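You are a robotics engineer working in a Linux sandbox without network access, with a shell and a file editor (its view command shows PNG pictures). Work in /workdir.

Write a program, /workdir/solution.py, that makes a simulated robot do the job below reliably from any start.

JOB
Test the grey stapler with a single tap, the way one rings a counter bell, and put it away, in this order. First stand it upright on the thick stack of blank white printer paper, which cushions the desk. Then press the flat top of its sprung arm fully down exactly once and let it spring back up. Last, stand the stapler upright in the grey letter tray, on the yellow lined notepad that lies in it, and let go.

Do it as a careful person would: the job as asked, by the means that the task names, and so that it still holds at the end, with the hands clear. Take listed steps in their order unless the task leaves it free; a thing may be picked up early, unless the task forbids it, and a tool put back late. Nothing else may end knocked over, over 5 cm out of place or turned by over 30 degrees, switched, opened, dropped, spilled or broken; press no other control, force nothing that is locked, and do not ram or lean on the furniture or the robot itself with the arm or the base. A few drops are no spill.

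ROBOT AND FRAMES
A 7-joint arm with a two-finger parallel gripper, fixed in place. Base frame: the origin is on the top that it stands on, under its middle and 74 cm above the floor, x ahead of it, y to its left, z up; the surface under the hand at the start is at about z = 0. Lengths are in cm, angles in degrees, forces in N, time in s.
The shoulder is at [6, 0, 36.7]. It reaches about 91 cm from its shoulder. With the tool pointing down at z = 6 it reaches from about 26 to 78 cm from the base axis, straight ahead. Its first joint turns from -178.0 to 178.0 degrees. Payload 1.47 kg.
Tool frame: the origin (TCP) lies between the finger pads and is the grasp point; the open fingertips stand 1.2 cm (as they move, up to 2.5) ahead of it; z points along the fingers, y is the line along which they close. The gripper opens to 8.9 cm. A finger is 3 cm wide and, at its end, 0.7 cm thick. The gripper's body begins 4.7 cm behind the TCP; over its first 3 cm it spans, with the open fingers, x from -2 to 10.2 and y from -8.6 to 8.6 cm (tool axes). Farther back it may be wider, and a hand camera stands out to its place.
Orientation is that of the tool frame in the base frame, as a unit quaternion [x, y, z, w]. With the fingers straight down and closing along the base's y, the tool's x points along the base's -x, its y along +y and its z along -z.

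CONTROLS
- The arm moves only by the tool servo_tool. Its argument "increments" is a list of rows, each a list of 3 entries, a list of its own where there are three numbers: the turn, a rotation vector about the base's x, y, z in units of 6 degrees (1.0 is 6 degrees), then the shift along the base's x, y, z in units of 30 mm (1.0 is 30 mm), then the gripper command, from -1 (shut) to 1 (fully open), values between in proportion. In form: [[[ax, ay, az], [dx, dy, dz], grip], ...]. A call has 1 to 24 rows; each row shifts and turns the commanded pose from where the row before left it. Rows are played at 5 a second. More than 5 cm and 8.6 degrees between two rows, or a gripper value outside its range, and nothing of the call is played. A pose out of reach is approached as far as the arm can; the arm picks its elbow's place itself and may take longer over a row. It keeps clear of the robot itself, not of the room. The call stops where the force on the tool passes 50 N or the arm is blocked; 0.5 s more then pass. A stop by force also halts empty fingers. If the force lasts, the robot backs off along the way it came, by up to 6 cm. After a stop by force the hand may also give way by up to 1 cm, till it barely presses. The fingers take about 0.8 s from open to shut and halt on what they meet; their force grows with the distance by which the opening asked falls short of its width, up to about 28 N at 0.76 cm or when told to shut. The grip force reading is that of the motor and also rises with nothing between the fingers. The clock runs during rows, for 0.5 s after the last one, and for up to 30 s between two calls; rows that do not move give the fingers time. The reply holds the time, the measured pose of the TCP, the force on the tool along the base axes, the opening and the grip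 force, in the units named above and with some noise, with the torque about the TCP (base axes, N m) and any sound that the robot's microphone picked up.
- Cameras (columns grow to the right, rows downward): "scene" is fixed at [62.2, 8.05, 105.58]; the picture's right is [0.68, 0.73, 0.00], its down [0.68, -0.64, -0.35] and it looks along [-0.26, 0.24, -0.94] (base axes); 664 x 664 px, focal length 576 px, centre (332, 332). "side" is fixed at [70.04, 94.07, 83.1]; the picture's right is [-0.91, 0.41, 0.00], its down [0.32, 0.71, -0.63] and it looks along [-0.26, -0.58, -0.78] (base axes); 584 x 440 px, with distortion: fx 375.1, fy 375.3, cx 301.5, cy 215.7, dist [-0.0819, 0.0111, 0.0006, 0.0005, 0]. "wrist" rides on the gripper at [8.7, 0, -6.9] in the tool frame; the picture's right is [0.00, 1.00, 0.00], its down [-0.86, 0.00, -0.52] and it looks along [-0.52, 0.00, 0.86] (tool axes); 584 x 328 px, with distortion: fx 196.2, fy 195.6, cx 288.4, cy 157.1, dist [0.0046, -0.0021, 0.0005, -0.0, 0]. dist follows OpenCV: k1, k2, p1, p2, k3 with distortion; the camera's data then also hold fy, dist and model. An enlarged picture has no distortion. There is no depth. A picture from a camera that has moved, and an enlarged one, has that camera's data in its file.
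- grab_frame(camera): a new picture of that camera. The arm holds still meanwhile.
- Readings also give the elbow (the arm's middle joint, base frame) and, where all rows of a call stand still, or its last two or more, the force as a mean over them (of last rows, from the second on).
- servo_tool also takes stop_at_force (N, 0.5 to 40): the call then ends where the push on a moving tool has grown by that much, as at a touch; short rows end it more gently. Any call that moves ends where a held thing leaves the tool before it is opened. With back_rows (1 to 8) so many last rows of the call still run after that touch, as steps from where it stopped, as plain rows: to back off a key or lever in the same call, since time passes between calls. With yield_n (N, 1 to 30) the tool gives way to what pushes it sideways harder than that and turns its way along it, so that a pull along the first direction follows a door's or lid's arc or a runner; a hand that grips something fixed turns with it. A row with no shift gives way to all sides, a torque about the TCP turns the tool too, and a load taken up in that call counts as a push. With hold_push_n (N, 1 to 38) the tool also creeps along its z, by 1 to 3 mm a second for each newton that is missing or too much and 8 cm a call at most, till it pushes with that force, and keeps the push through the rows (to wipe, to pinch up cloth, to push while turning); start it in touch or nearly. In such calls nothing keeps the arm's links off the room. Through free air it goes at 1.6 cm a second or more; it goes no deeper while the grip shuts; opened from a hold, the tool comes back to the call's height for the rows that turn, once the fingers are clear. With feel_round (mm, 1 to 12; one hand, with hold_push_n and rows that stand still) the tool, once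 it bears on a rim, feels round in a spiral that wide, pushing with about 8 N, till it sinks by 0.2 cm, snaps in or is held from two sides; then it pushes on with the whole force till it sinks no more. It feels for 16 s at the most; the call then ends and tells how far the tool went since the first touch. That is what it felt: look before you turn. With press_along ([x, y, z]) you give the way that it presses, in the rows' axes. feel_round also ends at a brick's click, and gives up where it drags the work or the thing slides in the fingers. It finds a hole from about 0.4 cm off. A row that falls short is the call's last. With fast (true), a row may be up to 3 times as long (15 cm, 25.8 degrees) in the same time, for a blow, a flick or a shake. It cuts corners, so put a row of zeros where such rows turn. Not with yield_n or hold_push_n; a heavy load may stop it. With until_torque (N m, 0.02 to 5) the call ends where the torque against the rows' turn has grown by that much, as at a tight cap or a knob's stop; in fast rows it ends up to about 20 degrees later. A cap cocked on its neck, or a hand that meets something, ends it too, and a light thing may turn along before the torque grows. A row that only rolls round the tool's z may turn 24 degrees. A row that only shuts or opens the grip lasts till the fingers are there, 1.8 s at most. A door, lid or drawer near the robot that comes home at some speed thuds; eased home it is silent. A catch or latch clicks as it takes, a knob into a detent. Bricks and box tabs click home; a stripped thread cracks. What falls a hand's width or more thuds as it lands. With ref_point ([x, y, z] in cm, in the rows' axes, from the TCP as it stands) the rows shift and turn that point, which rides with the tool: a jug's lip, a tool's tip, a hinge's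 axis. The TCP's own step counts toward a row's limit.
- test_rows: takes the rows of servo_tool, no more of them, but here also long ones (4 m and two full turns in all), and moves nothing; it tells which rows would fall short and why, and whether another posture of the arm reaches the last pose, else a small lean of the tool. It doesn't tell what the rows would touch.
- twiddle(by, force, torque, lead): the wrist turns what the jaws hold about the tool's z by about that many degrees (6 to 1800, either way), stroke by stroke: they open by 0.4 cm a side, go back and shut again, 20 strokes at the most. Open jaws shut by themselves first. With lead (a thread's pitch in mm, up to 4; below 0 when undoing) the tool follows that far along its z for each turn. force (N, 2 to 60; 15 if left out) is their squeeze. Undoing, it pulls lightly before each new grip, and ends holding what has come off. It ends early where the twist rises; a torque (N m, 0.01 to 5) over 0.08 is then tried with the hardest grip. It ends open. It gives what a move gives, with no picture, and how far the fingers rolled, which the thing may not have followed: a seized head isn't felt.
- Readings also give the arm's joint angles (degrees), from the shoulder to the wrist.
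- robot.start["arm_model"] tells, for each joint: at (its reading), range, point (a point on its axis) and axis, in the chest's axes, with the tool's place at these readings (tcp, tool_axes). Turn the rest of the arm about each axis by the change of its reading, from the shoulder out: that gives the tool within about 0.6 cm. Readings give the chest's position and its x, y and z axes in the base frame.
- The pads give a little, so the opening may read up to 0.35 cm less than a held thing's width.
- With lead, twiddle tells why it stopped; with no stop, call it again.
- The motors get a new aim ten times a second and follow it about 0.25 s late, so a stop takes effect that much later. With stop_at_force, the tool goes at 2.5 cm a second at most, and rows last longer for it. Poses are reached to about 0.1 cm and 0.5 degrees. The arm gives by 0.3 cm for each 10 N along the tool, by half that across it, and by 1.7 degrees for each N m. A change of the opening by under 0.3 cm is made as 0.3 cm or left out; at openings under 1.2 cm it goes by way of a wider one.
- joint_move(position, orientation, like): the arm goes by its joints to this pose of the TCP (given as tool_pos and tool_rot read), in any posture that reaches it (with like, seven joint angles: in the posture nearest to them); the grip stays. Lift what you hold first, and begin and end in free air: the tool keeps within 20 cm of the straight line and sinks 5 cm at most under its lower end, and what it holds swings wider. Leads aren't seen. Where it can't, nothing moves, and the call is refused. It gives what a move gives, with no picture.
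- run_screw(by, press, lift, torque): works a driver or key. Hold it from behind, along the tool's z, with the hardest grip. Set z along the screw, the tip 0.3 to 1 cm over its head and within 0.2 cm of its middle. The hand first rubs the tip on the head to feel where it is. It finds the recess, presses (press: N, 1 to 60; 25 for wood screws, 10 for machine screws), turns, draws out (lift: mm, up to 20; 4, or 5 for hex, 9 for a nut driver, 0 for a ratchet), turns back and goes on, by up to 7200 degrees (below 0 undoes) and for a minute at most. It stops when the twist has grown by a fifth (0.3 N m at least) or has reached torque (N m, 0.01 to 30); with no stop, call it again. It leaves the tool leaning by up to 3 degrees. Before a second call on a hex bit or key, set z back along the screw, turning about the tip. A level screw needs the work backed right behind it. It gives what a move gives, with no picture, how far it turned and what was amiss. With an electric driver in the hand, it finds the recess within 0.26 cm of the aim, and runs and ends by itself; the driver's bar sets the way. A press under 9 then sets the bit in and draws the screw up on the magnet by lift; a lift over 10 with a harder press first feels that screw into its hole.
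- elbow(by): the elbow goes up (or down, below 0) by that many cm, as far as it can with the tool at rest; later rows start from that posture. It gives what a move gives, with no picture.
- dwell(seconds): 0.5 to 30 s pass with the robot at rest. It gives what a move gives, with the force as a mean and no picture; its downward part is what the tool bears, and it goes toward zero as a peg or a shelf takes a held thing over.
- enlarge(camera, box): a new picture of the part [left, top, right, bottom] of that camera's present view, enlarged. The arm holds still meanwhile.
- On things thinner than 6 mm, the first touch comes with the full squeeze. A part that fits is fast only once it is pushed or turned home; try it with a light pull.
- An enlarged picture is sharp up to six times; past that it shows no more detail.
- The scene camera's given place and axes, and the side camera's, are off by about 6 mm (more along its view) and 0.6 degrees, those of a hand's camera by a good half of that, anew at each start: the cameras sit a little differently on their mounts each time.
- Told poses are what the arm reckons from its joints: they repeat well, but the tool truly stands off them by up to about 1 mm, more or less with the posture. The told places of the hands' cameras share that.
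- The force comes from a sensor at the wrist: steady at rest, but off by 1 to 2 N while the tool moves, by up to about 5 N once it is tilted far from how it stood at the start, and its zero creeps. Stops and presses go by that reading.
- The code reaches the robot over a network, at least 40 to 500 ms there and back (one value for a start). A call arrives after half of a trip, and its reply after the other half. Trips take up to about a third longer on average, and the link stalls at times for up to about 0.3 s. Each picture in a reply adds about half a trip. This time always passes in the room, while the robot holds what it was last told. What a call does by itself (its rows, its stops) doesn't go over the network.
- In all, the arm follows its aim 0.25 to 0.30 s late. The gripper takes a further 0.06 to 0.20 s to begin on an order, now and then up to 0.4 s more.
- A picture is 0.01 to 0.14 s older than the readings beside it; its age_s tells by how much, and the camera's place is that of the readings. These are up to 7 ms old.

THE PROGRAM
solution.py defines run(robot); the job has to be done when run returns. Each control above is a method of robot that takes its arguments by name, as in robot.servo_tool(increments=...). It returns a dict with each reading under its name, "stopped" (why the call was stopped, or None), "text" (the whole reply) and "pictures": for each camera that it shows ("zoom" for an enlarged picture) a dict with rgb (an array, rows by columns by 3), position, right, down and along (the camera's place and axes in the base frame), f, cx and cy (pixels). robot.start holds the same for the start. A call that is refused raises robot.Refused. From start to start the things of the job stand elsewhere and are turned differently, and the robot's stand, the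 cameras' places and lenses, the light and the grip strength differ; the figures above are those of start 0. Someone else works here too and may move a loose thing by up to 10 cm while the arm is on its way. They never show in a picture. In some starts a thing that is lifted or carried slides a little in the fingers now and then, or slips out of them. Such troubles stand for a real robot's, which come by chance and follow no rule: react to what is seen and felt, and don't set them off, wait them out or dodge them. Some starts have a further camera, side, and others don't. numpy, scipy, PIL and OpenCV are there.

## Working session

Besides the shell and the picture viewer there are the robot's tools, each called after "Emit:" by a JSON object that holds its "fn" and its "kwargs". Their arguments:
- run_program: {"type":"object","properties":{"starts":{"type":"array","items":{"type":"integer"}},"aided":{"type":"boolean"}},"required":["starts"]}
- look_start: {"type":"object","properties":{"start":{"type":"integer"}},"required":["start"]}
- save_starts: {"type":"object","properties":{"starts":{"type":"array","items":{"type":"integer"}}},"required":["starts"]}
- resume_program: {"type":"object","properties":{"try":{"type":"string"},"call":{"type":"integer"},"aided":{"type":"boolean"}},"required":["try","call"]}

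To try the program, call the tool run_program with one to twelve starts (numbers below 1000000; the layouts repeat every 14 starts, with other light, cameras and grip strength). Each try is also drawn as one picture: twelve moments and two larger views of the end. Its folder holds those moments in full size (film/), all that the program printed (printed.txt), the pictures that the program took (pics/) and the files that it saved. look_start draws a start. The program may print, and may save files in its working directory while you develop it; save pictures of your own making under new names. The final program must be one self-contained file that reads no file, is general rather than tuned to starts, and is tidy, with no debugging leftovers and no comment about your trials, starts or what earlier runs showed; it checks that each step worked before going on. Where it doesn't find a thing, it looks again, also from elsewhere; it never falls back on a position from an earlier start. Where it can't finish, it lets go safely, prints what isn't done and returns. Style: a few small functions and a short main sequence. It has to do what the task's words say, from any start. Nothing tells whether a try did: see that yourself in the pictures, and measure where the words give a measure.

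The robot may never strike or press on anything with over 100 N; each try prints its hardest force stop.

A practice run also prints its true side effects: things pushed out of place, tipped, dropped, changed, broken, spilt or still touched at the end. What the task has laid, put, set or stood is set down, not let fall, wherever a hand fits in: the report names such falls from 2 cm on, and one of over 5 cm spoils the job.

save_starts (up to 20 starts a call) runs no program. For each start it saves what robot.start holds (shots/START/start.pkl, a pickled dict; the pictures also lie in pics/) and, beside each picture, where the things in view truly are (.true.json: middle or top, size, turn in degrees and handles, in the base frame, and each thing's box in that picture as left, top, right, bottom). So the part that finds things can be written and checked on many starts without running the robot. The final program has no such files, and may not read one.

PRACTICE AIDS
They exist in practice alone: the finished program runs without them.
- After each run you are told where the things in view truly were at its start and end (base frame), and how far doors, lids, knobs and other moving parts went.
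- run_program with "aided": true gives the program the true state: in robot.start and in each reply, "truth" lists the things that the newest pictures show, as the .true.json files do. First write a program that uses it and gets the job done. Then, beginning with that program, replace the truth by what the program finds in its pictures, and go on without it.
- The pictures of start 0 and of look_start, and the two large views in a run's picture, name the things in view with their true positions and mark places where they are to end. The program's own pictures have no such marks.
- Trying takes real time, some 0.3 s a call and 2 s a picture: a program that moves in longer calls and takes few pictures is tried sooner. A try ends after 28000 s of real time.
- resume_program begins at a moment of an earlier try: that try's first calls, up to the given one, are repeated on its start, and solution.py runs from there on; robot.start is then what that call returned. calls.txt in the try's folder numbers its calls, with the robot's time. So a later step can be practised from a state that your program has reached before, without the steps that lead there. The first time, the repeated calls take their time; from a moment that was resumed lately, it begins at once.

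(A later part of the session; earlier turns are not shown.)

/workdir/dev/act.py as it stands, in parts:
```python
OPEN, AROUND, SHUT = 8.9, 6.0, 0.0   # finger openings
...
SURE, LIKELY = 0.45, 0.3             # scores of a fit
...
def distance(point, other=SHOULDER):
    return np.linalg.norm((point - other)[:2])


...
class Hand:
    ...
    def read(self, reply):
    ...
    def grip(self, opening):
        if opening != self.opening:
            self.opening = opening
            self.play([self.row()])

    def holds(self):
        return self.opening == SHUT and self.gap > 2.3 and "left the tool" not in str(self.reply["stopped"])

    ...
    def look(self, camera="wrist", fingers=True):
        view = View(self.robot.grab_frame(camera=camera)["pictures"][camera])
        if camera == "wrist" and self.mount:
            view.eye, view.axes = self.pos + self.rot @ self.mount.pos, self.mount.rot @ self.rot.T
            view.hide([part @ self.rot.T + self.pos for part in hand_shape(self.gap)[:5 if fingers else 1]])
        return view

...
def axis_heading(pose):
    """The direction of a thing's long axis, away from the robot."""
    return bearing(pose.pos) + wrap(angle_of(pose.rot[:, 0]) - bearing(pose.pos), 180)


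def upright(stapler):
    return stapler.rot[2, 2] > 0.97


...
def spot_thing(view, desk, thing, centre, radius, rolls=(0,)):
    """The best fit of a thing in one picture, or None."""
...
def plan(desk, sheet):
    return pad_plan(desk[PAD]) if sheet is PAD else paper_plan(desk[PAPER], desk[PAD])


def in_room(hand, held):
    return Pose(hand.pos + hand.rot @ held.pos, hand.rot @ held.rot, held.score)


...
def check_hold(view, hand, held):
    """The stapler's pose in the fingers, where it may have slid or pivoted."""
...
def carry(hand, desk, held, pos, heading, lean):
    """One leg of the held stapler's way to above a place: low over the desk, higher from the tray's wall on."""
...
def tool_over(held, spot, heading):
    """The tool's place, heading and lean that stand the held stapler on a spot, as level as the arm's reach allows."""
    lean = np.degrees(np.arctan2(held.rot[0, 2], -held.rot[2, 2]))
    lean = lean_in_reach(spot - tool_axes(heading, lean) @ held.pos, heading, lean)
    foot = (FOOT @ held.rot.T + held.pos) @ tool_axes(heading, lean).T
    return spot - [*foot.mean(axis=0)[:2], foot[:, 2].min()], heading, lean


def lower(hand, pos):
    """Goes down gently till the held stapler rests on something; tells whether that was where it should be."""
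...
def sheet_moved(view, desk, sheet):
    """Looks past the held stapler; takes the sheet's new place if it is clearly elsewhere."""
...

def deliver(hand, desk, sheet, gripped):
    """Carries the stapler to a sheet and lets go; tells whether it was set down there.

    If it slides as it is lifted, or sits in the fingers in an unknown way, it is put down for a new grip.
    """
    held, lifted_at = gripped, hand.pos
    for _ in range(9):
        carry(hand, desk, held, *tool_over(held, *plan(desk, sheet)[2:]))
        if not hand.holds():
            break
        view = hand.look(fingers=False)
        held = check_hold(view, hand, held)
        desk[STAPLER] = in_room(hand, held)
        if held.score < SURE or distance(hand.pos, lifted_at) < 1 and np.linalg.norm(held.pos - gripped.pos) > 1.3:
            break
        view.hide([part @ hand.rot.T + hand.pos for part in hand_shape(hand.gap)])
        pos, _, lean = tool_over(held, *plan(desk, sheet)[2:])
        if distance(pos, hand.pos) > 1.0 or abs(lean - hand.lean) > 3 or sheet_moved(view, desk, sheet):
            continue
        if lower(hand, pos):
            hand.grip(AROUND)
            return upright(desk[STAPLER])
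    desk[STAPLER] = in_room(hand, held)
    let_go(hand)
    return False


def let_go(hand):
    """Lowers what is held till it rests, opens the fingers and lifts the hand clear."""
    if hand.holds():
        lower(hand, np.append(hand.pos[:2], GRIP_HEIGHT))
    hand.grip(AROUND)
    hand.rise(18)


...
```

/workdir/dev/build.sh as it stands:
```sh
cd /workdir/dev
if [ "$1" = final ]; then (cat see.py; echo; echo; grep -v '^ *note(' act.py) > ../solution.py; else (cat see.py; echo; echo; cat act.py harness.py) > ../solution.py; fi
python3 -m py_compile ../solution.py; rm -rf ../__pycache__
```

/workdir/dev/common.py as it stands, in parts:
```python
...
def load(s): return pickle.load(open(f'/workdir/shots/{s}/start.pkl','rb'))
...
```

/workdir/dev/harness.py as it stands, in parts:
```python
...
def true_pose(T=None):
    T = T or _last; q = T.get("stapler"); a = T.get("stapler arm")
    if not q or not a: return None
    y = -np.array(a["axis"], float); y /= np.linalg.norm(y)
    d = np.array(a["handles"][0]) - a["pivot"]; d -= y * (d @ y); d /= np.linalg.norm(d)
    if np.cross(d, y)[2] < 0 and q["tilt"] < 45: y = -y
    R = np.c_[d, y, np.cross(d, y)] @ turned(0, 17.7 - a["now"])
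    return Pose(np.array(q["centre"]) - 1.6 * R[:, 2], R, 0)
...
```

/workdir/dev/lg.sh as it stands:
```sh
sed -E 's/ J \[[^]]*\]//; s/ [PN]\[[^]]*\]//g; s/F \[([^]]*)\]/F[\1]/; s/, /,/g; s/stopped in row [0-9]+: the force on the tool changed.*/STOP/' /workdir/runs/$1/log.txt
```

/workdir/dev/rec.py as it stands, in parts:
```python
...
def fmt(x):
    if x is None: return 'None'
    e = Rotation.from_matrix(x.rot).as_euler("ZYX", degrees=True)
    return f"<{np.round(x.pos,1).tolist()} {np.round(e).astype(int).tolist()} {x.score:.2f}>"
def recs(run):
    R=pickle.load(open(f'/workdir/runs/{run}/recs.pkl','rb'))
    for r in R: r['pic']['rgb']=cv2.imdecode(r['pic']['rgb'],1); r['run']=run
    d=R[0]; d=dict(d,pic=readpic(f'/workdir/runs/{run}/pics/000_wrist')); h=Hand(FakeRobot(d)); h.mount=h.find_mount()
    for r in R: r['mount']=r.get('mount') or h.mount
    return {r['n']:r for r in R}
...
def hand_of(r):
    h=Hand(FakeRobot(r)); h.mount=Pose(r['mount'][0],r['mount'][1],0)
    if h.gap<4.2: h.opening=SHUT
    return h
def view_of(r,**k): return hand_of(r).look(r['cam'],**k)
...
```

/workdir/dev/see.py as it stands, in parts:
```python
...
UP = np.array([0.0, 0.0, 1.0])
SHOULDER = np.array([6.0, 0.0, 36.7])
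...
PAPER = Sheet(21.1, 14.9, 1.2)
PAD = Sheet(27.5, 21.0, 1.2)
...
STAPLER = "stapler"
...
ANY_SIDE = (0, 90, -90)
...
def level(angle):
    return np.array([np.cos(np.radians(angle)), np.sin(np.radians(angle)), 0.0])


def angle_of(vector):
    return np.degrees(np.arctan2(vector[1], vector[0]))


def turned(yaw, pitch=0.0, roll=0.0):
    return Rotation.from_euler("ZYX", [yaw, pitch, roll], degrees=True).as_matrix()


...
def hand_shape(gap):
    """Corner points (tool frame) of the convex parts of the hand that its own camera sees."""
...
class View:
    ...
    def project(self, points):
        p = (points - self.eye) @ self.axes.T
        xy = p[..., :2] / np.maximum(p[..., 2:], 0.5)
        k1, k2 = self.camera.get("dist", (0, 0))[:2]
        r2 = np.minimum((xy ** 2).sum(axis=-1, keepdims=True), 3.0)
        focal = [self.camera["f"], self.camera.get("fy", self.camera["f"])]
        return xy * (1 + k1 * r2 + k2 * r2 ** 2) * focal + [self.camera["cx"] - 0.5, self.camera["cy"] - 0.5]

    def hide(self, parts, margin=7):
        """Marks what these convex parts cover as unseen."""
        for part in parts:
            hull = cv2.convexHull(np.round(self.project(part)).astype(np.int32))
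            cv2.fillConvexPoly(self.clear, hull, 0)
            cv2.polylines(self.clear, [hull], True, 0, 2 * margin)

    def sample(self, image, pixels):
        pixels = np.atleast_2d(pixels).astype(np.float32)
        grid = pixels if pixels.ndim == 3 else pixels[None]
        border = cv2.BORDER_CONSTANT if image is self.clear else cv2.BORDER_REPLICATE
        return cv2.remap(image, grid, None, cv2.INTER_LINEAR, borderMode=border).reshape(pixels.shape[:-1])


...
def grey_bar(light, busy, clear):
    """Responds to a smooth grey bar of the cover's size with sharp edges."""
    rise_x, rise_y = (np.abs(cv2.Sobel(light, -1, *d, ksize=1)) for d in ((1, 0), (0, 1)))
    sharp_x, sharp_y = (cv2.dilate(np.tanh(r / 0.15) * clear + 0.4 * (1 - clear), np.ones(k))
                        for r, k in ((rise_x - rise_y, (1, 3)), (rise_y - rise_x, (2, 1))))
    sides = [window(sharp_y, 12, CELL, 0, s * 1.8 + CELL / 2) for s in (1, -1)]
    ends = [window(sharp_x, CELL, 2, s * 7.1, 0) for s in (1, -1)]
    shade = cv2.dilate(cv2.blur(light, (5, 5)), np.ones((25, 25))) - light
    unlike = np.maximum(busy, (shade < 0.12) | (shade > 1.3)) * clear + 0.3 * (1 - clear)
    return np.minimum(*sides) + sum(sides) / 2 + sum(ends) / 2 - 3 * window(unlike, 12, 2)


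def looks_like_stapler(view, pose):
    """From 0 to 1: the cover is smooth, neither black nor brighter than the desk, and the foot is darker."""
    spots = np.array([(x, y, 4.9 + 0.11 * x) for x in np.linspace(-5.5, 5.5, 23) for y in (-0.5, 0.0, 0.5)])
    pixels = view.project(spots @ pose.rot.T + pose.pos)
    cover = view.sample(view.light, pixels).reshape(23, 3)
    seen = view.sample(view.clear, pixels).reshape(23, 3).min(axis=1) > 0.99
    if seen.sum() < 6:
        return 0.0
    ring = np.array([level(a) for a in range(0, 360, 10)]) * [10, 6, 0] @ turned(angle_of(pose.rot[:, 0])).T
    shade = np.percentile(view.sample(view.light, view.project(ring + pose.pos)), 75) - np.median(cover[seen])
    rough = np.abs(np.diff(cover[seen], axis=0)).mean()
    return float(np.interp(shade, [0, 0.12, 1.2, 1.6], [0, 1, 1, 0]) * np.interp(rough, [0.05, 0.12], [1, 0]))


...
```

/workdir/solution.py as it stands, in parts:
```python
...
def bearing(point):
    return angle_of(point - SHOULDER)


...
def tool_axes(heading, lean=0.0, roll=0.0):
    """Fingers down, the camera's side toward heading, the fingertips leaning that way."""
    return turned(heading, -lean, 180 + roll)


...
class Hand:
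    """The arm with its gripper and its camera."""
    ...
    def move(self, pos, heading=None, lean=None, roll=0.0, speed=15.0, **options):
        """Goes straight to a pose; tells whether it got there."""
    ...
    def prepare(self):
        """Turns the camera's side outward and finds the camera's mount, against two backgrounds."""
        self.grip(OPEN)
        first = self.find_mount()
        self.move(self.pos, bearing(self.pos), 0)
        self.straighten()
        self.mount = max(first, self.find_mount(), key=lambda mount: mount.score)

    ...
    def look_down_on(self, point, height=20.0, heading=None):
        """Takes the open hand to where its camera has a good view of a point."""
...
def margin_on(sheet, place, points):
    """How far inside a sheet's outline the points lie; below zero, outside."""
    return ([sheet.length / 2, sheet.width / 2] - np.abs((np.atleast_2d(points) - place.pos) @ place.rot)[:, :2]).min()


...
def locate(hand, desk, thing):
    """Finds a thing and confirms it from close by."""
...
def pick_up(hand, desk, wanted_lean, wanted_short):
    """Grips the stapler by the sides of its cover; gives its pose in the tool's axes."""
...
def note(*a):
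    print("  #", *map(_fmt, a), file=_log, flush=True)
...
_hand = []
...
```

View /workdir/runs/020_start49/film.png

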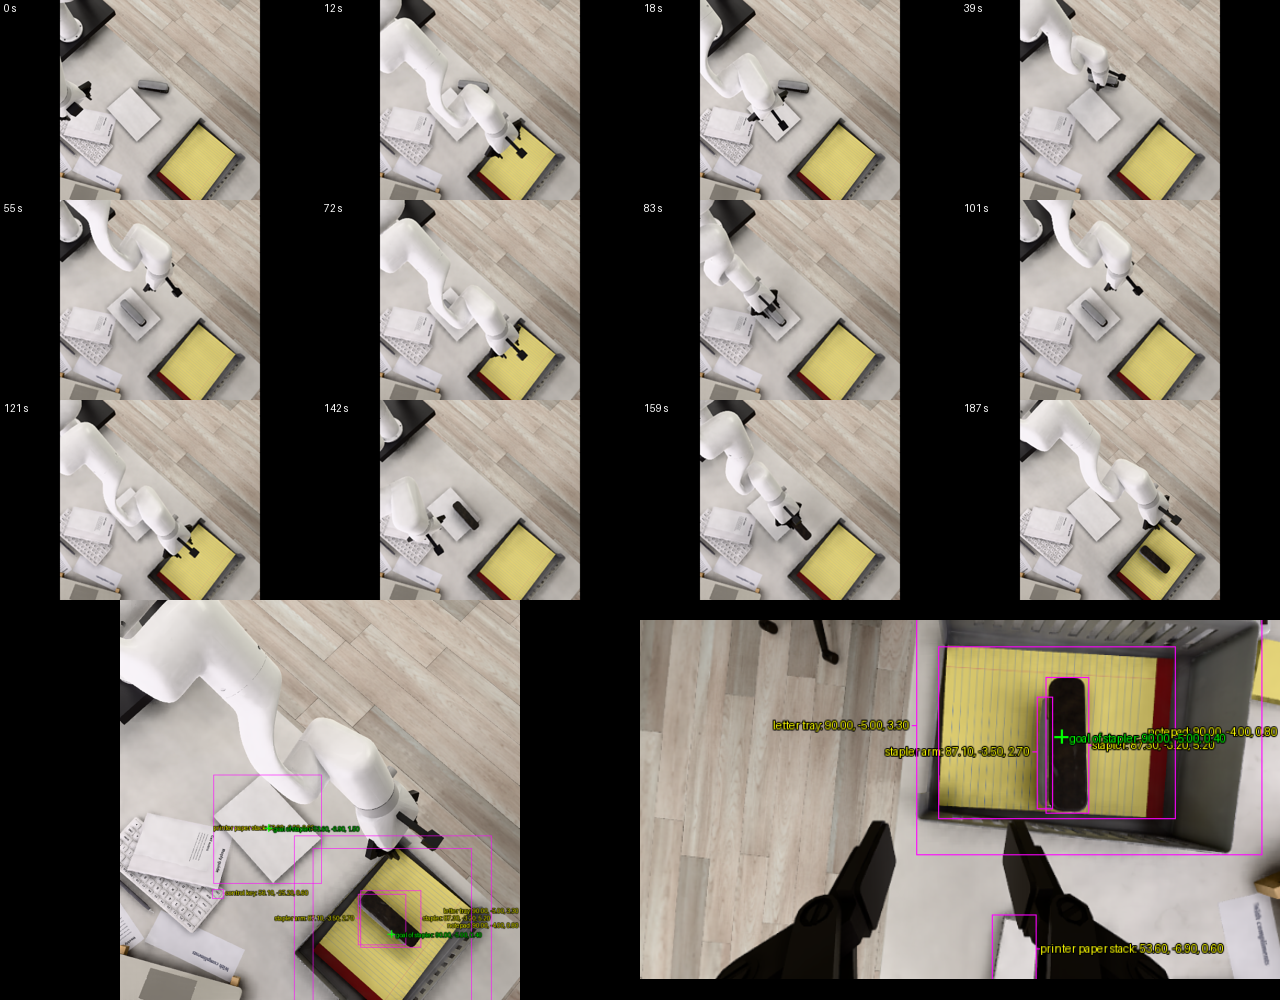

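```bash
cd /workdir/dev && sh lg.sh 020_start49 | awk '$1+0>=58 && $1+0<=114{f=1} $1+0>114{f=0} f' | cut -c1-170
```

```text
58 pick_up>move 78.0 [52.3,-6.7,10.8] h-1 l36 r0 F[0.7,-0.3,-1.0] g 5.96 S[53.7,-6.9,2.8] y178 t0 arm -0.0  
59 pick_up>still_there>look wrist
  # spot stapler <[53.6,-6.8,1.2] [-2,0,0] 0.66>
  # still <[53.6,-6.8,1.2] [-2,0,0] 0.66> true <[53.7,-6.9,1.2] [-2,0,0] 0.00>
60 pick_up>move 82.9 [52.3,-6.6,5.3] h-1 l36 r0 F[0.7,0.1,-1.0] g 5.96 S[53.7,-6.9,2.8] y178 t0 arm -0.0  
61 pick_up>still_there>look wrist
  # spot stapler <[53.6,-6.9,1.2] [-3,0,0] 0.59>
  # still <[53.6,-6.9,1.2] [-2,0,0] 0.61> true <[53.7,-6.9,1.2] [-2,0,0] 0.00>
62 pick_up>grip 84.7 [52.3,-6.7,5.3] h-1 l36 r0 F[0.5,-0.1,-0.1] g 3.51 S[53.7,-6.7,2.8] y178 t0 arm -0.0  
63 pick_up>look wrist
  # settle <[53.6,-6.7,1.2] [-1,0,0] 0.61> <[-1.3,0.0,4.1] [0,-36,180] 0.61> true <[-1.3,-0.0,4.1] [1,-36,179] 0.00>
64 deliver>carry>move 86.0 [52.3,-6.7,8.8] h-1 l36 r-0 F[0.9,-0.1,-1.0] g 3.6 S[54.2,-6.7,2.8] y179 t0 arm -0.0  
65 deliver>look wrist
  # hold <[-1.3,0.0,4.1] [0,-35,180] 0.27> <[-3.0,0.0,7.2] [0,-36,180] 0.67> true <[-2.9,0.0,7.2] [0,-36,180] 0.00>
66 deliver>let_go>lower>move 87.5 [52.3,-6.7,8.8] h-1 l36 r0 F[0.8,-0.2,-0.4] g 3.51 S[54.2,-6.7,2.8] y179 t0 arm -0.0 STOP
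67 deliver>let_go>grip 88.8 [52.3,-6.7,8.8] h-1 l36 r0 F[0.6,-0.2,-1.2] g 6.01 S[54.2,-6.7,2.8] y179 t0 arm -0.0  
68 deliver>let_go>rise>move 90.3 [52.2,-6.7,18.0] h-1 l36 r0 F[0.5,-0.2,-0.6] g 6.01 S[54.2,-6.7,2.8] y179 t0 arm -0.0  
69 stands_on>locate>look_closely>look_down_on>move 92.3 [56.1,8.4,20.0] h-1 l0 r-0 F[0.0,0.0,-0.3] g 6.01 S[54.2,-6.7,2.8] y179 t0 arm -0.0  
70 stands_on>locate>look_closely>look_down_on>look wrist
  # spot stapler <[54.0,-6.5,1.2] [0,0,0] 0.80>
71 stands_on>locate>look_closely>look_down_on>move 95.7 [81.4,-2.9,20.0] h-2 l30 r-0 F[0.4,0.5,-0.8] g 6.01 S[54.2,-6.7,2.8] y179 t0 arm -0.0  
72 stands_on>locate>look_closely>look_down_on>look wrist
  # spot notepad <[89.7,-3.1,1.2] [93,0,0] 0.73>
73 pick_up>locate>look_closely>look_down_on>move 98.7 [55.7,8.4,20.0] h-0 l0 r-0 F[-0.1,0.1,-0.2] g 6.01 S[54.2,-6.7,2.8] y179 t0 arm -0.0  
74 pick_up>locate>look_closely>look_down_on>straighten 100.0 [55.7,8.4,20.0] h-0 l0 r0 F[0.1,-0.1,-0.2] g 6.01 S[54.2,-6.7,2.8] y179 t0 arm -0.0  
75 pick_up>locate>look_closely>look_down_on>straighten 101.4 [55.8,8.4,20.1] h-0 l0 r0 F[-0.2,0.1,-0.5] g 6.01 S[54.2,-6.7,2.8] y179 t0 arm -0.0  
76 pick_up>locate>look_closely>look_down_on>look wrist
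  # spot stapler <[54.0,-6.5,1.2] [0,0,0] 0.80>
  # grasp 33.599999999999994 1.2 -> 34.0 1.2
78 pick_up>move 104.1 [52.8,-6.4,10.8] h0 l34 r-1 F[0.5,-0.1,-0.8] g 6.01 S[54.2,-6.7,2.8] y179 t0 arm -0.0  
79 pick_up>still_there>look wrist
  # spot stapler <[54.1,-6.6,1.2] [-1,0,0] 0.67>
  # still <[54.1,-6.6,1.2] [-1,0,0] 0.67> true <[54.2,-6.7,1.2] [-1,0,0] 0.00>
80 pick_up>move 109.0 [53.0,-6.7,5.2] h0 l34 r-0 F[0.8,-0.2,-0.7] g 6.01 S[54.2,-6.7,2.8] y179 t0 arm -0.0  
81 pick_up>still_there>look wrist
  # spot stapler <[54.2,-6.7,1.2] [-1,0,0] 0.53>
  # still <[54.2,-6.7,1.2] [-1,0,0] 0.59> true <[54.2,-6.7,1.2] [-1,0,0] 0.00>
82 pick_up>grip 110.8 [53.0,-6.7,5.2] h0 l34 r0 F[0.4,-0.1,-0.4] g 3.51 S[54.2,-6.7,2.8] y179 t0 arm -0.0  
83 pick_up>look wrist
  # settle <[54.2,-6.7,1.2] [0,0,0] 0.61> <[-1.3,0.0,4.0] [0,-34,180] 0.61> true <[-1.2,0.0,4.0] [1,-34,179] 0.00>
84 deliver>carry>move 112.2 [52.9,-6.7,8.7] h0 l34 r-0 F[0.7,0.0,-3.0] g 3.51 S[54.2,-6.7,6.3] y179 t0 arm -0.0  
85 deliver>look wrist
  # hold <[-1.3,0.0,4.0] [0,-35,180] 0.62> <[-1.3,0.0,3.9] [0,-36,180] 0.63> true <[-1.1,0.0,4.1] [1,-34,180] 0.00>
86 deliver>carry>move 114.7 [65.8,-5.4,8.8] h1 l34 r1 F[-0.6,2.0,0.2] g 3.56 S[66.6,-5.3,2.7] y-177 t1 arm -0.0  
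87 deliver>look wrist
  # hold <[-1.2,0.0,4.1] [0,-35,180] 0.29> <[-3.4,0.0,6.4] [0,-30,180] 0.63> true <[-3.7,0.0,6.8] [-2,-35,-180] 0.00>
88 deliver>carry>move 116.8 [65.8,-5.5,17.8] h1 l34 r-0 F[0.7,-0.5,-2.9] g 3.56 S[66.6,-5.5,11.8] y-178 t1 arm -0.0  
89 deliver>look wrist
  # hold <[-3.5,0.0,6.4] [0,-29,180] 0.69> <[-3.6,0.0,6.5] [0,-31,180] 0.70> true <[-3.7,-0.1,6.7] [-1,-35,-180] 0.00>
90 deliver>carry>move 119.3 [79.7,-4.0,17.6] h2 l32 r-0 F[0.8,-0.4,-0.8] g 0.0 S[73.1,-4.5,7.5] y-179 t70 arm -0.0 stopped in row 8: the held thing left the tool; the com
91 deliver>let_go>grip 120.9 [79.7,-4.0,17.6] h3 l32 r-0 F[0.6,0.0,-0.7] g 6.01 S[59.3,-4.2,5.3] y-5 t167 arm -0.0  
92 stands_on>locate>look_closely>look_down_on>move 123.0 [73.1,10.7,20.0] h2 l24 r0 F[0.4,0.1,-0.8] g 6.01 S[59.1,-4.2,5.2] y-5 t170 arm -0.0  
93 stands_on>locate>look_closely>look_down_on>look wrist
  # spot stapler <[80.1,-9.0,3.1] [-104,0,90] 0.31>
94 stands_on>locate>look_closely>look_down_on>move 126.6 [65.2,-6.7,20.0] h76 l10 r-0 F[0.0,0.1,-0.6] g 6.01 S[59.1,-4.2,5.2] y-5 t170 arm -0.0  
95 stands_on>locate>look_closely>look_down_on>look wrist
  # spot stapler <[79.3,-11.7,1.9] [-102,0,90] 0.30>
96 stands_on>locate>guesses>look scene
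  # spot stapler <[84.4,-17.0,3.1] [3,0,90] 0.46>
97 stands_on>locate>guesses>look side
  # spot stapler <[58.8,-5.2,1.2] [174,0,0] 0.69>
98 stands_on>locate>guesses>look wrist
  # spot stapler <[99.5,-19.5,1.9] [163,0,-90] 0.37>
99 stands_on>locate>look_closely>look_down_on>move 134.5 [57.2,-20.2,20.0] h-6 l5 r0 F[0.2,-0.1,-0.1] g 6.01 S[59.1,-4.2,5.2] y-5 t170 arm -0.0  
100 stands_on>locate>look_closely>look_down_on>look wrist
  # spot stapler <[57.8,-3.5,1.2] [168,0,0] 0.53>
101 stands_on>locate>look_closely>look_down_on>move 138.1 [81.4,-2.8,20.0] h-2 l30 r-0 F[0.7,0.1,-0.9] g 6.01 S[59.1,-4.2,5.2] y-5 t170 arm -0.0  
102 stands_on>locate>look_closely>look_down_on>look wrist
  # spot notepad <[89.7,-3.2,1.2] [93,0,0] 0.74>
103 pick_up>locate>look_closely>look_down_on>move 142.1 [55.8,-18.4,20.0] h-12 l2 r0 F[0.2,0.3,-0.3] g 6.01 S[59.1,-4.2,5.2] y-5 t170 arm -0.0  
104 pick_up>locate>look_closely>look_down_on>look wrist
  # spot stapler <[58.0,-3.2,1.2] [173,0,0] 0.55>
  # grasp 35.699999999999996 1.275 -> 36.0 1.275
106 pick_up>move 145.6 [56.7,-3.0,11.0] h-7 l36 r-0 F[0.7,0.3,-0.7] g 6.01 S[59.1,-4.2,5.2] y-5 t170 arm -0.0  
107 pick_up>still_there>look wrist
  # spot stapler None
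  # still <[58.2,-3.8,1.2] [175,0,0] 0.70> true <[59.8,-4.4,3.8] [179,26,6] 0.00>
108 pick_up>move 150.7 [56.9,-3.8,5.6] h-7 l36 r-0 F[0.8,0.0,-0.8] g 6.01 S[59.1,-4.2,5.2] y-5 t170 arm -0.0  
109 pick_up>still_there>look wrist
  # spot stapler None
  # still <[59.0,-4.0,1.2] [176,0,0] 0.52> true <[59.8,-4.4,3.8] [179,26,6] 0.00>
110 pick_up>grip 153.2 [57.0,-3.9,5.6] h-7 l36 r0 F[0.8,-1.3,0.5] g 3.77 S[59.2,-4.2,5.2] y-6 t172 arm 0.2  
111 pick_up>look wrist
  # settle <[60.0,-4.1,1.2] [175,0,0] 0.65> <[-0.1,-0.1,5.4] [178,36,179] 0.65> true <[1.4,0.1,3.2] [179,9,-179] 0.00>
112 deliver>carry>move 155.4 [57.0,-3.7,9.1] h-7 l36 r0 F[0.8,0.0,-3.0] g 3.72 S[59.2,-4.0,8.6] y-7 t169 arm -0.0  
113 deliver>look wrist
  # hold <[-0.2,-0.1,5.3] [178,36,179] 0.62> <[-0.1,-0.1,4.9] [178,46,178] 0.73> true <[1.2,0.0,3.3] [179,11,-179] 0.00>
114 deliver>carry>move 156.7 [57.0,-3.8,9.9] h-7 l36 r0 F[1.0,-0.1,-2.8] g 3.72 S[59.2,-4.0,9.4] y-7 t169 arm -0.0  
```

```bash
cd /workdir/dev && python3 - <<'E'
# statistics of slides and slip-outs over all logged runs
import re,glob
for d in sorted(glob.glob('/workdir/runs/0[12]*/log.txt')):
    L=open(d).read().split('\n'); ev=[]
    prev=None
    for k,l in enumerate(L):
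        if l.startswith('  # settle'):
            P=re.findall(r'<\[([^]]*)\] \[([^]]*)\] ([-0-9.]*)>',l); 
            if len(P)>=3: prev=[float(x) for x in P[-1][0].split(',')]+[int(P[-1][1].split(',')[1])]; ev.append('G')
        if l.startswith('  # hold') and prev:
            P=re.findall(r'<\[([^]]*)\] \[([^]]*)\] ([-0-9.]*)>',l)
            if len(P)>=3:
                cur=[float(x) for x in P[-1][0].split(',')]+[int(P[-1][1].split(',')[1])]
                dd=sum((a-b)**2 for a,b in zip(cur[:3],prev[:3]))**.5
                ev.append('.' if dd<0.7 and abs(cur[3]-prev[3])<5 else f'slide{dd:.1f}/{cur[3]-prev[3]}'); prev=cur
        if 'left the tool' in l: ev.append('OUT(z%s)'%re.search(r'\[[^]]*, ([-0-9.]*)\]',l).group(1))
        elif ' J [' in l and 'carry' in l and re.search(r' g 0.0',l): ev.append('out?')
    if any(len(e)>1 for e in ev): print(d.split('/')[-2],' '.join(ev))
E
ls /workdir/runs | grep -c '^0[12]'
```

```text
010_start4 G . slide2.0/0 G . .
012_start2 G OUT(z11.7) G . . G . . . .
013_start14 G . . . . . G . slide0.7/3 . .
013_start27 G . . G slide2.0/0 . . . .
014_start30 G OUT(z12.8) G . . G slide2.1/0 . . . slide0.1/5
014_start34 G . . G . . . slide0.8/8 . . . . . . . .
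015_start34 G . slide1.9/0 . G . . . .
016_start50 G G slide3.3/0 G . slide6.2/1 . . . . . . . . . . G . . . .
017_start52 G OUT(z9.0) out? out? G . G . . . . . . . . . G . .
019_start52 G G OUT(z9.5) slide4.9/0 G . . G . .
020_start49 G . . G slide3.5/0 G . slide3.7/-1 . OUT(z17.6) G . . . . .
020_start53 G . . G slide3.6/0 G . . . .
020_start55 G . OUT(z9.6) G . . G . . . .
54
```

```bash
cd /workdir/dev && cat rec.py common.py | head -60; python3 - <<'E'
s=open('act.py').read()
old=s[s.index('def deliver('):s.index('def let_go(')]
new='''def put_back(hand, desk, held, place):
    """Takes a stapler that is no longer held safely back to the place it was lifted from."""
    for _ in range(3):
        if hand.holds() and distance(in_room(hand, held).pos, place.pos) > 3:
            carry(hand, desk, held, *tool_over(held, place.pos, axis_heading(place)))


def deliver(hand, desk, sheet, gripped):
    """Carries the stapler to a sheet and lets go; tells whether it was set down there.

    If it slides on the way, or sits in the fingers in an unknown way, it is put down for a new grip.
    """
    held, origin = gripped, in_room(hand, gripped)
    for _ in range(9):
        carry(hand, desk, held, *tool_over(held, *plan(desk, sheet)[2:]))
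        if not hand.holds():
            break
        view = hand.look(fingers=False)
        held = check_hold(view, hand, held)
        desk[STAPLER] = in_room(hand, held)
        if held.score < SURE:
            break
        pos, _, lean = tool_over(held, *plan(desk, sheet)[2:])
        if distance(pos, hand.pos) > 5 and np.linalg.norm(held.pos - gripped.pos) > 1.3:
            put_back(hand, desk, held, origin)
            break
        view.hide([part @ hand.rot.T + hand.pos for part in hand_shape(hand.gap)])
        if distance(pos, hand.pos) > 1.0 or abs(lean - hand.lean) > 3 or sheet_moved(view, desk, sheet):
            continue
        if lower(hand, pos):
            hand.grip(AROUND)
            return upright(desk[STAPLER])
    desk[STAPLER] = in_room(hand, held)
    let_go(hand)
    return False


'''
s=s.replace(old,new)
open('act.py','w').write(s)
E
```

```text
from common import *
exec(open('/workdir/dev/see.py').read()); exec(open('/workdir/dev/act.py').read())
_h=open('/workdir/dev/harness.py').read(); exec(_h[_h.index('def true_pose'):_h.index('class _Spy')])
def note(*a): pass
true_held=lambda h:None
def fmt(x):
    if x is None: return 'None'
    e = Rotation.from_matrix(x.rot).as_euler("ZYX", degrees=True)
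    return f"<{np.round(x.pos,1).tolist()} {np.round(e).astype(int).tolist()} {x.score:.2f}>"
def recs(run):
    R=pickle.load(open(f'/workdir/runs/{run}/recs.pkl','rb'))
    for r in R: r['pic']['rgb']=cv2.imdecode(r['pic']['rgb'],1); r['run']=run
    d=R[0]; d=dict(d,pic=readpic(f'/workdir/runs/{run}/pics/000_wrist')); h=Hand(FakeRobot(d)); h.mount=h.find_mount()
    for r in R: r['mount']=r.get('mount') or h.mount
    return {r['n']:r for r in R}
class FakeRobot:
    def __init__(s,r): s.r=r; s.start=r['st']
    def grab_frame(s,camera): return {'pictures':{camera:s.r['pic']}}
def hand_of(r):
    h=Hand(FakeRobot(r)); h.mount=Pose(r['mount'][0],r['mount'][1],0)
    if h.gap<4.2: h.opening=SHUT
    return h
def view_of(r,**k): return hand_of(r).look(r['cam'],**k)
def overlay(v,items,scale=1.5):
    rgb=v.camera['rgb'].copy(); rgb[v.clear==0]=rgb[v.clear==0]//4*3+np.array([0,50,0],np.uint8)
    big=cv2.resize(rgb,None,fx=scale,fy=scale,interpolation=cv2.INTER_CUBIC)
    for P,e,c in items:
        if P is None: continue
        for u in v.project(e(v,P)[0]): cv2.circle(big,(int((u[0]+.5)*scale),int((u[1]+.5)*scale)),2 if scale>2 else 1,c,-1)
    return big
import json,pickle,numpy as np,cv2,glob,os
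def load(s): return pickle.load(open(f'/workdir/shots/{s}/start.pkl','rb'))
def truth(s):
    out={}
    for f in glob.glob(f'/workdir/shots/{s}/pics/*.true.json'):
        for t in json.load(open(f))['things']: out.setdefault(t['name'],t)
    return out
def montage(ims,cols,path,size=None):
    if size: ims=[cv2.resize(i,size,interpolation=cv2.INTER_AREA) for i in ims]
    ims=[i if i.ndim==3 else np.dstack([i]*3) for i in ims]
    h=max(i.shape[0] for i in ims); w=max(i.shape[1] for i in ims)
    rows=(len(ims)+cols-1)//cols
    M=np.zeros((rows*h,cols*w,3),np.uint8)
    for k,i in enumerate(ims): M[k//cols*h:k//cols*h+i.shape[0],k%cols*w:k%cols*w+i.shape[1]]=i
    cv2.imwrite(path,M[...,::-1])
def label(im,t):
    im=np.ascontiguousarray(im).copy(); cv2.putText(im,str(t),(5,25),0,0.9,(255,0,0),2); return im
def readpic(path):
    d=json.load(open(path+'.json')); d={k:(np.array(v) if isinstance(v,list) else v) for k,v in d.items()}
    d['rgb']=np.ascontiguousarray(cv2.imread(path+'.png')[...,::-1]); return d
def proj(p,P):
    d=np.asarray(P,float)-p['position']; z=d@p['along']
    x=(d@p['right'])/z;y=(d@p['down'])/z
    if 'dist' in p:
        k1,k2,p1,p2,k3=p['dist'];r2=x*x+y*y;g=1+k1*r2+k2*r2*r2
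        x,y=x*g+2*p1*x*y+p2*(r2+2*x*x),y*g+p1*(r2+2*y*y)+2*p2*x*y
    return np.stack([p['cx']+p['f']*x-.5,p['cy']+p.get('fy',p['f'])*y-.5],-1)
def rect(p,o,ex,ey,xr,yr,s,grid=1):
    xs=np.arange(xr[0],xr[1],1/s);ys=np.arange(yr[1],yr[0],-1/s)
    X,Y=np.meshgrid(xs,ys);P=np.array(o)+X[...,None]*np.array(ex)+Y[...,None]*np.array(ey)
```

```bash
cd /workdir/dev && cat > t10.py <<'E'
from rec import *
def measures(view, pose):
    spots = np.array([(x, y, 4.9 + 0.11 * x) for x in np.linspace(-5.5, 5.5, 23) for y in (-0.5, 0.0, 0.5)])
    px = view.project(spots @ pose.rot.T + pose.pos); cover=np.median(view.sample(view.light, px))
    ring = np.array([level(a) for a in range(0, 360, 10)]) * [10, 6, 0] @ turned(angle_of(pose.rot[:, 0])).T
    desk=np.percentile(view.sample(view.light, view.project(ring + pose.pos)), 75)
    side=np.sign((view.eye-pose.pos)@pose.rot[:,1])
    f=np.array([(x,1.9*side,0.55) for x in np.linspace(-5,5,21)])
    foot=np.median(view.sample(view.light, view.project(f@pose.rot.T+pose.pos)))
    return desk-cover, cover-foot
out=[]
for d in sorted(glob.glob('/workdir/runs/0[12]*/recs.pkl')):
    run=d.split('/')[-2]
    if run[:3] in ('010','011','012','018'): continue
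    R=pickle.load(open(d,'rb'))
    for r in R:
        if 'look_closely' not in r['who'] or not r['mount']: continue
        T=true_pose(r['truth'])
        if T is None: continue
        r['pic']['rgb']=cv2.imdecode(r['pic']['rgb'],1)
        v=view_of(r); h=hand_of(r)
        if not 12<distance(h.pos,T.pos)<18 or abs(level(h.heading)@T.rot[:,0])<0.9: continue
        if r['truth']['stapler']['tilt']>20:
            f=spot_thing(v,{},STAPLER,T.pos,6); print(run,r['n'],'TILTED',fmt(f),f and np.round(measures(v,f),2)); continue
        out.append((run,r['n'],*measures(v,T)))
a=np.array([o[2:] for o in out]); print(len(a)); print(np.percentile(a,[0,1,5,50,95,99,100],axis=0).round(2))
E
python3 t10.py
```

```text
137
[[0.14 0.01]
 [0.19 0.03]
 [0.22 0.11]
 [0.32 1.05]
 [0.41 1.53]
 [0.44 1.69]
 [0.46 1.75]]
```

```bash
cd /workdir/dev && cat >> t10.py <<'E'
R=recs('020_start49')
for n in (97,100,104,107,109,128,130,132):
    if n in R:
        v=view_of(R[n]); c=np.array(R[n]['truth']['stapler']['centre']); f=spot_thing(v,{},STAPLER,c,6,ANY_SIDE); print(n,R[n]['who'][-30:],fmt(f),f and np.round(measures(v,f),2))
by={}
for d in sorted(glob.glob('/workdir/runs/0[12]*/recs.pkl')):
    run=d.split('/')[-2]
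    if run[:3] in ('010','011','012','018'): continue
    for r in pickle.load(open(d,'rb')):
        if not r['mount'] or not ('still_there' in r['who'] or ('guesses' in r['who'] and r['cam']!='wrist' and 'pick_up' in r['who'])): continue
        T=true_pose(r['truth'])
        if T is None or r['truth']['stapler']['tilt']>5: continue
        r['pic']['rgb']=cv2.imdecode(r['pic']['rgb'],1); v=view_of(r)
        by.setdefault(r['cam'],[]).append(measures(v,T)[0])
for k,a in by.items(): print(k,len(a),np.percentile(a,[0,1,5,50,95,99,100]).round(2))
E
python3 t10.py | tail -12
```

```text
 [0.46 1.75]]
97 stands_on>locate>guesses>look <[58.5, -6.3, 0.0] [175, 0, 0] 0.71> [ 1.   -0.17]
100 look_closely>look_down_on>look <[59.2, -0.6, 1.9] [175, 0, -90] 0.51> [0.44 0.6 ]
104 look_closely>look_down_on>look <[57.1, -2.0, 0.0] [175, 0, 0] 0.51> [ 0.85 -0.34]
107 pick_up>still_there>look <[60.2, -2.0, 1.9] [175, 0, -90] 0.34> [0.26 1.55]
109 pick_up>still_there>look <[57.5, -4.3, 1.9] [-14, 0, -90] 0.52> [ 1.85 -0.25]
128 look_closely>look_down_on>look <[86.8, -5.6, 1.9] [-173, 0, 90] 0.51> [0.46 1.27]
130 look_closely>look_down_on>look <[87.6, -4.3, 1.9] [-171, 0, 90] 0.42> [0.18 1.48]
132 look_closely>look_down_on>look <[87.3, -6.2, 1.9] [-166, 0, 90] 0.51> [0.59 1.15]
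scene 52 [-0.05 -0.05 -0.01  0.32  0.44  0.47  0.48]
side 52 [0.06 0.07 0.15 0.27 0.37 0.4  0.42]
wrist 265 [-0.08  0.08  0.17  0.44  1.98  2.26  2.47]
```

```bash
cd /workdir/dev && python3 - <<'E'
s=open('see.py').read()
s=s.replace('''[0, 0.12, 1.2, 1.6], [0, 1, 1, 0]''','''[0, 0.12, 0.65, 0.85], [0, 1, 1, 0]''')
s=s.replace('''(shade > 1.3)''','''(shade > 1.3)''')
s=s.replace('''"""From 0 to 1: the cover is smooth, neither black nor brighter than the desk, and the foot is darker."""''','''"""From 0 to 1: the cover is smooth, and neither black nor brighter than the desk."""''')
open('see.py','w').write(s)
E
cat > pre.py <<'E'

# ---- test set-up: moves the stapler to an awkward place first ----
_real = _run
def _run(robot):
    hand, desk = Hand(robot), {}
    hand.prepare(); locate(hand, desk, PAD); locate(hand, desk, PAPER)
    held = pick_up(hand, desk, 0, 0)
    paper = desk[PAPER]; way = desk[PAD].pos - paper.pos; way /= np.linalg.norm(way)
    edge = next(paper.pos + s * way for s in np.arange(0, 20, 0.2) if margin_on(PAPER, paper, paper.pos + s * way) < 0)
    k = int(round(paper.pos[0])) % 3
    spot, yaw = edge + (1.5, 3.0, 1.0)[k] * way, angle_of(way) + (0, 35, -55)[k]
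    for _ in range(3): hand.move(np.append(hand.pos[:2], 9)); hand.move(spot - tool_axes(yaw, 0) @ held.pos + 2 * UP, yaw, 0)
    let_go(hand)
    hand.look_down_on(SHOULDER + 45 * level(bearing(desk[PAPER].pos) + 30), 32)
    note("=== real run ===")
    robot.start = dict(hand.reply, pictures=robot.start["pictures"]); _hand.clear()
    _real(robot)
E
sh build.sh && cat pre.py >> ../solution.py && python3 -m py_compile ../solution.py; rm -rf ../__pycache__
```

```text
(no output)
```

Emit:
{"fn": "run_program", "kwargs": {"starts": [54,48,47,43], "aided": true}}

```text
start 54: the program ran to its end; ended at 103 s after 93 calls; force stops 0; side effects: letter tray was pushed out of place; picture: runs/021_start54/film.png
truly, at the start (base frame, cm): stapler middle [32.2, 40.2, 1.6], turned 11.0 degrees; printer paper stack middle [50.9, 34.0, 0.6], turned -45.0 degrees; stapler arm middle [32.3, 40.3, 4.1], turned to -0.0 degrees (shut 0.0, open 9.0); letter tray top [67.2, 53.0, 0.4], turned -135.0 degrees; control key middle [57.4, 14.8, 0.6], slid to -0.0 (shut 0.0, open 0.1); left shift key middle [58.3, 12.9, 0.7], slid to -0.0 (shut 0.0, open 0.1); letter z key middle [56.3, 10.5, 0.7], slid to -0.0 (shut 0.0, open 0.1); booklet middle [47.8, 6.3, 0.7], its own corners [[38.5, -2.3, 0.3], [39.3, -2.5, 0.5], [44.0, 17.9, 0.1], [43.3, 18.1, 0.0]], 52% lying open
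truly, at the end (base frame, cm): stapler middle [58.4, 44.0, 2.6], turned 54.0 degrees; printer paper stack middle [50.9, 34.0, 0.6], turned -45.0 degrees; stapler arm middle [58.7, 44.3, 5.0], turned to -0.0 degrees (shut 0.0, open 9.0); letter tray top [74.4, 56.3, 0.4], turned -139.0 degrees; notepad middle [73.6, 57.0, 0.8], turned -135.0 degrees; letter tray middle [74.4, 56.3, 3.3], turned -139.0 degrees; control key middle [57.4, 14.8, 0.6], slid to -0.0 (shut 0.0, open 0.1); left shift key middle [58.3, 12.9, 0.7], slid to -0.0 (shut 0.0, open 0.1); caps lock key middle [60.0, 12.0, 0.8], slid to -0.0 (shut 0.0, open 0.1); letter z key middle [56.3, 10.5, 0.7], slid to -0.0 (shut 0.0, open 0.1)
truly, parts that move: stapler arm turns from 0 (shut) to 9 (open) degrees: -0 at the start, -0 to -0 on the way, -0 at the end; control key slides from 0 (shut) to 1 (open) mm: -0 at the start, -0 to -0 on the way, -0 at the end; left shift key slides from 0 (shut) to 1 (open) mm: -0 at the start, -0 to -0 on the way, -0 at the end; letter z key slides from 0 (shut) to 1 (open) mm: -0 at the start, -0 to -0 on the way, -0 at the end; caps lock key slides from 0 (shut) to 1 (open) mm: -0 at the start, -0 to -0 on the way, -0 at the end; tab key slides from 0 (shut) to 1 (open) mm: -0 at the start, -0 to -0 on the way, -0 at the end; letter a key slides from 0 (shut) to 1 (open) mm: -0 at the start, -0 to -0 on the way, -0 at the end; grave key slides from 0 (shut) to 1 (open) mm: -0 at the start, -0 to -0 on the way, -0 at the end
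Stopped: the paper stack was not found. Not done: standing the stapler on the paper stack, tapping it, standing it on the notepad.

start 48: the program ran to its end; ended at 174 s after 122 calls; force stops 0; side effects: none; picture: runs/021_start48/film.png
truly, at the start (base frame, cm): stapler middle [25.2, 36.1, 1.6], turned -136.0 degrees; printer paper stack middle [38.9, 27.9, 0.6], turned -48.0 degrees; stapler arm middle [25.1, 36.0, 4.1], turned to -0.0 degrees (shut 0.0, open 9.0); letter tray top [63.6, 49.5, 0.4], turned -135.0 degrees; booklet middle [44.2, 2.8, 0.7], its own corners [[35.0, -5.8, 0.3], [35.7, -6.1, 0.5], [40.5, 14.4, 0.1], [39.8, 14.6, 0.0]], 52% lying open; function key middle [52.5, 9.6, 0.6], slid to -0.0 (shut 0.0, open 0.1); control key middle [53.9, 11.3, 0.6], slid to -0.0 (shut 0.0, open 0.1); note sheet middle [43.9, 1.2, 0.9], its own corners [[35.1, -5.2, 0.3], [48.0, -8.9, 1.2], [52.7, 7.6, 1.2], [39.8, 11.3, 0.1]], 100% lying open
truly, at the end (base frame, cm): stapler middle [62.4, 50.9, 2.8], turned -132.0 degrees; printer paper stack middle [38.9, 27.9, 0.6], turned -48.0 degrees; stapler arm middle [62.3, 50.8, 5.3], turned to -0.0 degrees (shut 0.0, open 9.0); letter tray top [63.6, 49.5, 0.4], turned -135.0 degrees; letter tray middle [63.6, 49.5, 3.3], turned -135.0 degrees; notepad middle [62.9, 50.2, 0.8], turned -132.0 degrees; calculator middle [89.4, 51.3, 1.0], turned -127.0 degrees; control key middle [53.9, 11.3, 0.6], slid to -0.0 (shut 0.0, open 0.1); sticky notes middle [91.9, 37.5, 0.5], turned -140.0 degrees; function key middle [52.5, 9.6, 0.6], slid to -0.0 (shut 0.0, open 0.1); left shift key middle [54.7, 9.3, 0.7], slid to -0.0 (shut 0.0, open 0.1); caps lock key middle [56.5,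 8.5, 0.8], slid to -0.0 (shut 0.0, open 0.1); tab key middle [58.1, 7.4, 0.9], slid to -0.0 (shut 0.0, open 0.1); letter z key middle [52.8, 6.9, 0.7], slid to -0.0 (shut 0.0, open 0.1); grave key middle [59.9, 6.6, 1.0], slid to -0.0 (shut 0.0, open 0.1); letter a key middle [54.8, 6.5, 0.8], slid to -0.0 (shut 0.0, open 0.1)
truly, parts that move: stapler arm turns from 0 (shut) to 9 (open) degrees: -0 at the start, -0 to -0 on the way, -0 at the end; function key slides from 0 (shut) to 1 (open) mm: -0 at the start, -0 to -0 on the way, -0 at the end; control key slides from 0 (shut) to 1 (open) mm: -0 at the start, -0 to -0 on the way, -0 at the end; left shift key slides from 0 (shut) to 1 (open) mm: -0 at the start, -0 to -0 on the way, -0 at the end; caps lock key slides from 0 (shut) to 1 (open) mm: -0 at the start, -0 to -0 on the way, -0 at the end; tab key slides from 0 (shut) to 1 (open) mm: -0 at the start, -0 to -0 on the way, -0 at the end; grave key slides from 0 (shut) to 1 (open) mm: -0 at the start, -0 to -0 on the way, -0 at the end; letter z key slides from 0 (shut) to 1 (open) mm: -0 at the start, -0 to -0 on the way, -0 at the end

start 47: the program ran to its end; ended at 128 s after 99 calls; force stops 0; side effects: letter tray was pushed out of place; picture: runs/021_start47/film.png
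truly, at the start (base frame, cm): stapler middle [31.4, 27.2, 1.6], turned -66.0 degrees; printer paper stack middle [48.6, 34.0, 0.6], turned 131.0 degrees; stapler arm middle [31.4, 27.0, 4.1], turned to -0.0 degrees (shut 0.0, open 9.0); letter tray top [67.2, 53.0, 0.4], turned -135.0 degrees
truly, at the end (base frame, cm): stapler middle [57.6, 44.7, 2.4], turned -94.0 degrees; printer paper stack middle [48.6, 33.9, 0.6], turned 131.0 degrees; stapler arm middle [57.9, 44.8, 4.9], turned to -0.0 degrees (shut 0.0, open 9.0); letter tray top [72.9, 55.6, 0.4], turned -140.0 degrees; control key middle [57.4, 14.8, 0.6], slid to -0.0 (shut 0.0, open 0.1); function key middle [56.1, 13.2, 0.6], slid to -0.0 (shut 0.0, open 0.1); left shift key middle [58.3, 12.9, 0.7], slid to -0.0 (shut 0.0, open 0.1); letter z key middle [56.3, 10.5, 0.7], slid to -0.0 (shut 0.0, open 0.1); caps lock key middle [60.0, 12.0, 0.8], slid to -0.0 (shut 0.0, open 0.1); letter x key middle [55.1, 9.0, 0.7], slid to -0.0 (shut 0.0, open 0.1); letter a key middle [58.4, 10.0, 0.8], slid to -0.0 (shut 0.0, open 0.1); tab key middle [61.6, 11.0, 0.9], slid to -0.0 (shut 0.0, open 0.1); letter s key middle [57.1, 8.5, 0.8], slid to -0.0 (shut 0.0, open 0.1); booklet middle [47.8, 6.3, 0.7], its own corners [[38.5, -2.3, 0.3], [39.3, -2.5, 0.5], [44.0, 17.9, 0.1], [43.3, 18.1, 0.0]], 52% lying open; letter q key middle [60.1, 9.2, 0.9], slid to -0.0 (shut 0.0, open 0.1); letter d key middle [55.9, 7.1, 0.8], slid to -0.0 (shut 0.0, open 0.1)
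truly, parts that move: stapler arm turns from 0 (shut) to 9 (open) degrees: -0 at the start, -0 to -0 on the way, -0 at the end; control key slides from 0 (shut) to 1 (open) mm: -0 at the start, -0 to -0 on the way, -0 at the end; function key slides from 0 (shut) to 1 (open) mm: -0 at the start, -0 to -0 on the way, -0 at the end; left shift key slides from 0 (shut) to 1 (open) mm: -0 at the start, -0 to -0 on the way, -0 at the end; caps lock key slides from 0 (shut) to 1 (open) mm: -0 at the start, -0 to -0 on the way, -0 at the end; tab key slides from 0 (shut) to 1 (open) mm: -0 at the start, -0 to -0 on the way, -0 at the end; letter z key slides from 0 (shut) to 1 (open) mm: -0 at the start, -0 to -0 on the way, -0 at the end; grave key slides from 0 (shut) to 1 (open) mm: -0 at the start, -0 to -0 on the way, -0 at the end
Stopped: the paper stack was not found. Not done: standing the stapler on the paper stack, tapping it, standing it on the notepad.

start 43: the program ran to its end; ended at 140 s after 89 calls; force stops 0; side effects: letter tray was pushed out of place; calculator was pushed out of place; picture: runs/021_start43/film.png
truly, at the start (base frame, cm): stapler middle [24.5, 29.6, 1.6], turned -54.0 degrees; printer paper stack middle [43.8, 33.9, 0.6], turned -45.0 degrees; stapler arm middle [24.6, 29.5, 4.1], turned to -0.0 degrees (shut 0.0, open 9.0); letter tray top [60.1, 53.0, 0.4], turned -135.0 degrees; booklet middle [40.7, 6.3, 0.7], its own corners [[31.4, -2.3, 0.3], [32.2, -2.5, 0.5], [36.9, 17.9, 0.1], [36.2, 18.1, 0.0]], 52% lying open; note sheet middle [40.4, 4.7, 0.9], its own corners [[31.5, -1.7, 0.3], [44.5, -5.4, 1.2], [49.2, 11.1, 1.2], [36.3, 14.8, 0.1]], 100% lying open; control key middle [50.3,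 14.8, 0.6], slid to -0.0 (shut 0.0, open 0.1); letter z key middle [49.2, 10.5, 0.7], slid to -0.0 (shut 0.0, open 0.1); left shift key middle [51.2, 12.9, 0.7], slid to -0.0 (shut 0.0, open 0.1); letter d key middle [48.9, 7.1, 0.8], slid to -0.0 (shut 0.0, open 0.1); letter f key middle [47.6, 5.6, 0.8], slid to -0.0 (shut 0.0, open 0.1); letter s key middle [50.1, 8.5, 0.8], slid to -0.0 (shut 0.0, open 0.1); letter a key middle [51.3, 10.0, 0.8], slid to -0.0 (shut 0.0, open 0.1); caps lock key middle [53.0, 12.0, 0.8], slid to -0.0 (shut 0.0, open 0.1); letter e key middle [50.6, 6.2, 0.9], slid to -0.0 (shut 0.0, open 0.1); letter r key middle [49.4, 4.8, 0.9], slid to -0.0 (shut 0.0, open 0.1)
truly, at the end (base frame, cm): stapler middle [51.1, 43.7, 2.6], turned 177.0 degrees; printer paper stack middle [43.8, 34.0, 0.6], turned -45.0 degrees; stapler arm middle [51.2, 44.0, 5.1], turned to -0.0 degrees (shut 0.0, open 9.0); letter tray top [65.4, 55.5, 0.4], turned -129.0 degrees; notepad middle [64.5, 56.1, 0.8], turned -126.0 degrees; letter tray middle [65.4, 55.5, 3.3], turned -129.0 degrees; control key middle [50.3, 14.8, 0.6], slid to -0.0 (shut 0.0, open 0.1); left shift key middle [51.2, 12.9, 0.7], slid to -0.0 (shut 0.0, open 0.1)
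truly, parts that move: stapler arm turns from 0 (shut) to 9 (open) degrees: -0 at the start, -0 to -0 on the way, -0 at the end; control key slides from 0 (shut) to 1 (open) mm: -0 at the start, -0 to -0 on the way, -0 at the end; letter z key slides from 0 (shut) to 1 (open) mm: -0 at the start, -0 to -0 on the way, -0 at the end; left shift key slides from 0 (shut) to 1 (open) mm: -0 at the start, -0 to -0 on the way, -0 at the end; letter d key slides from 0 (shut) to 1 (open) mm: -0 at the start, -0 to -0 on the way, -0 at the end; letter f key slides from 0 (shut) to 1 (open) mm: -0 at the start, -0 to -0 on the way, -0 at the end; letter s key slides from 0 (shut) to 1 (open) mm: -0 at the start, -0 to -0 on the way, -0 at the end; letter a key slides from 0 (shut) to 1 (open) mm: -0 at the start, -0 to -0 on the way, -0 at the end
Stopped: the paper stack was not found. Not done: standing the stapler on the paper stack, tapping it, standing it on the notepad.
```

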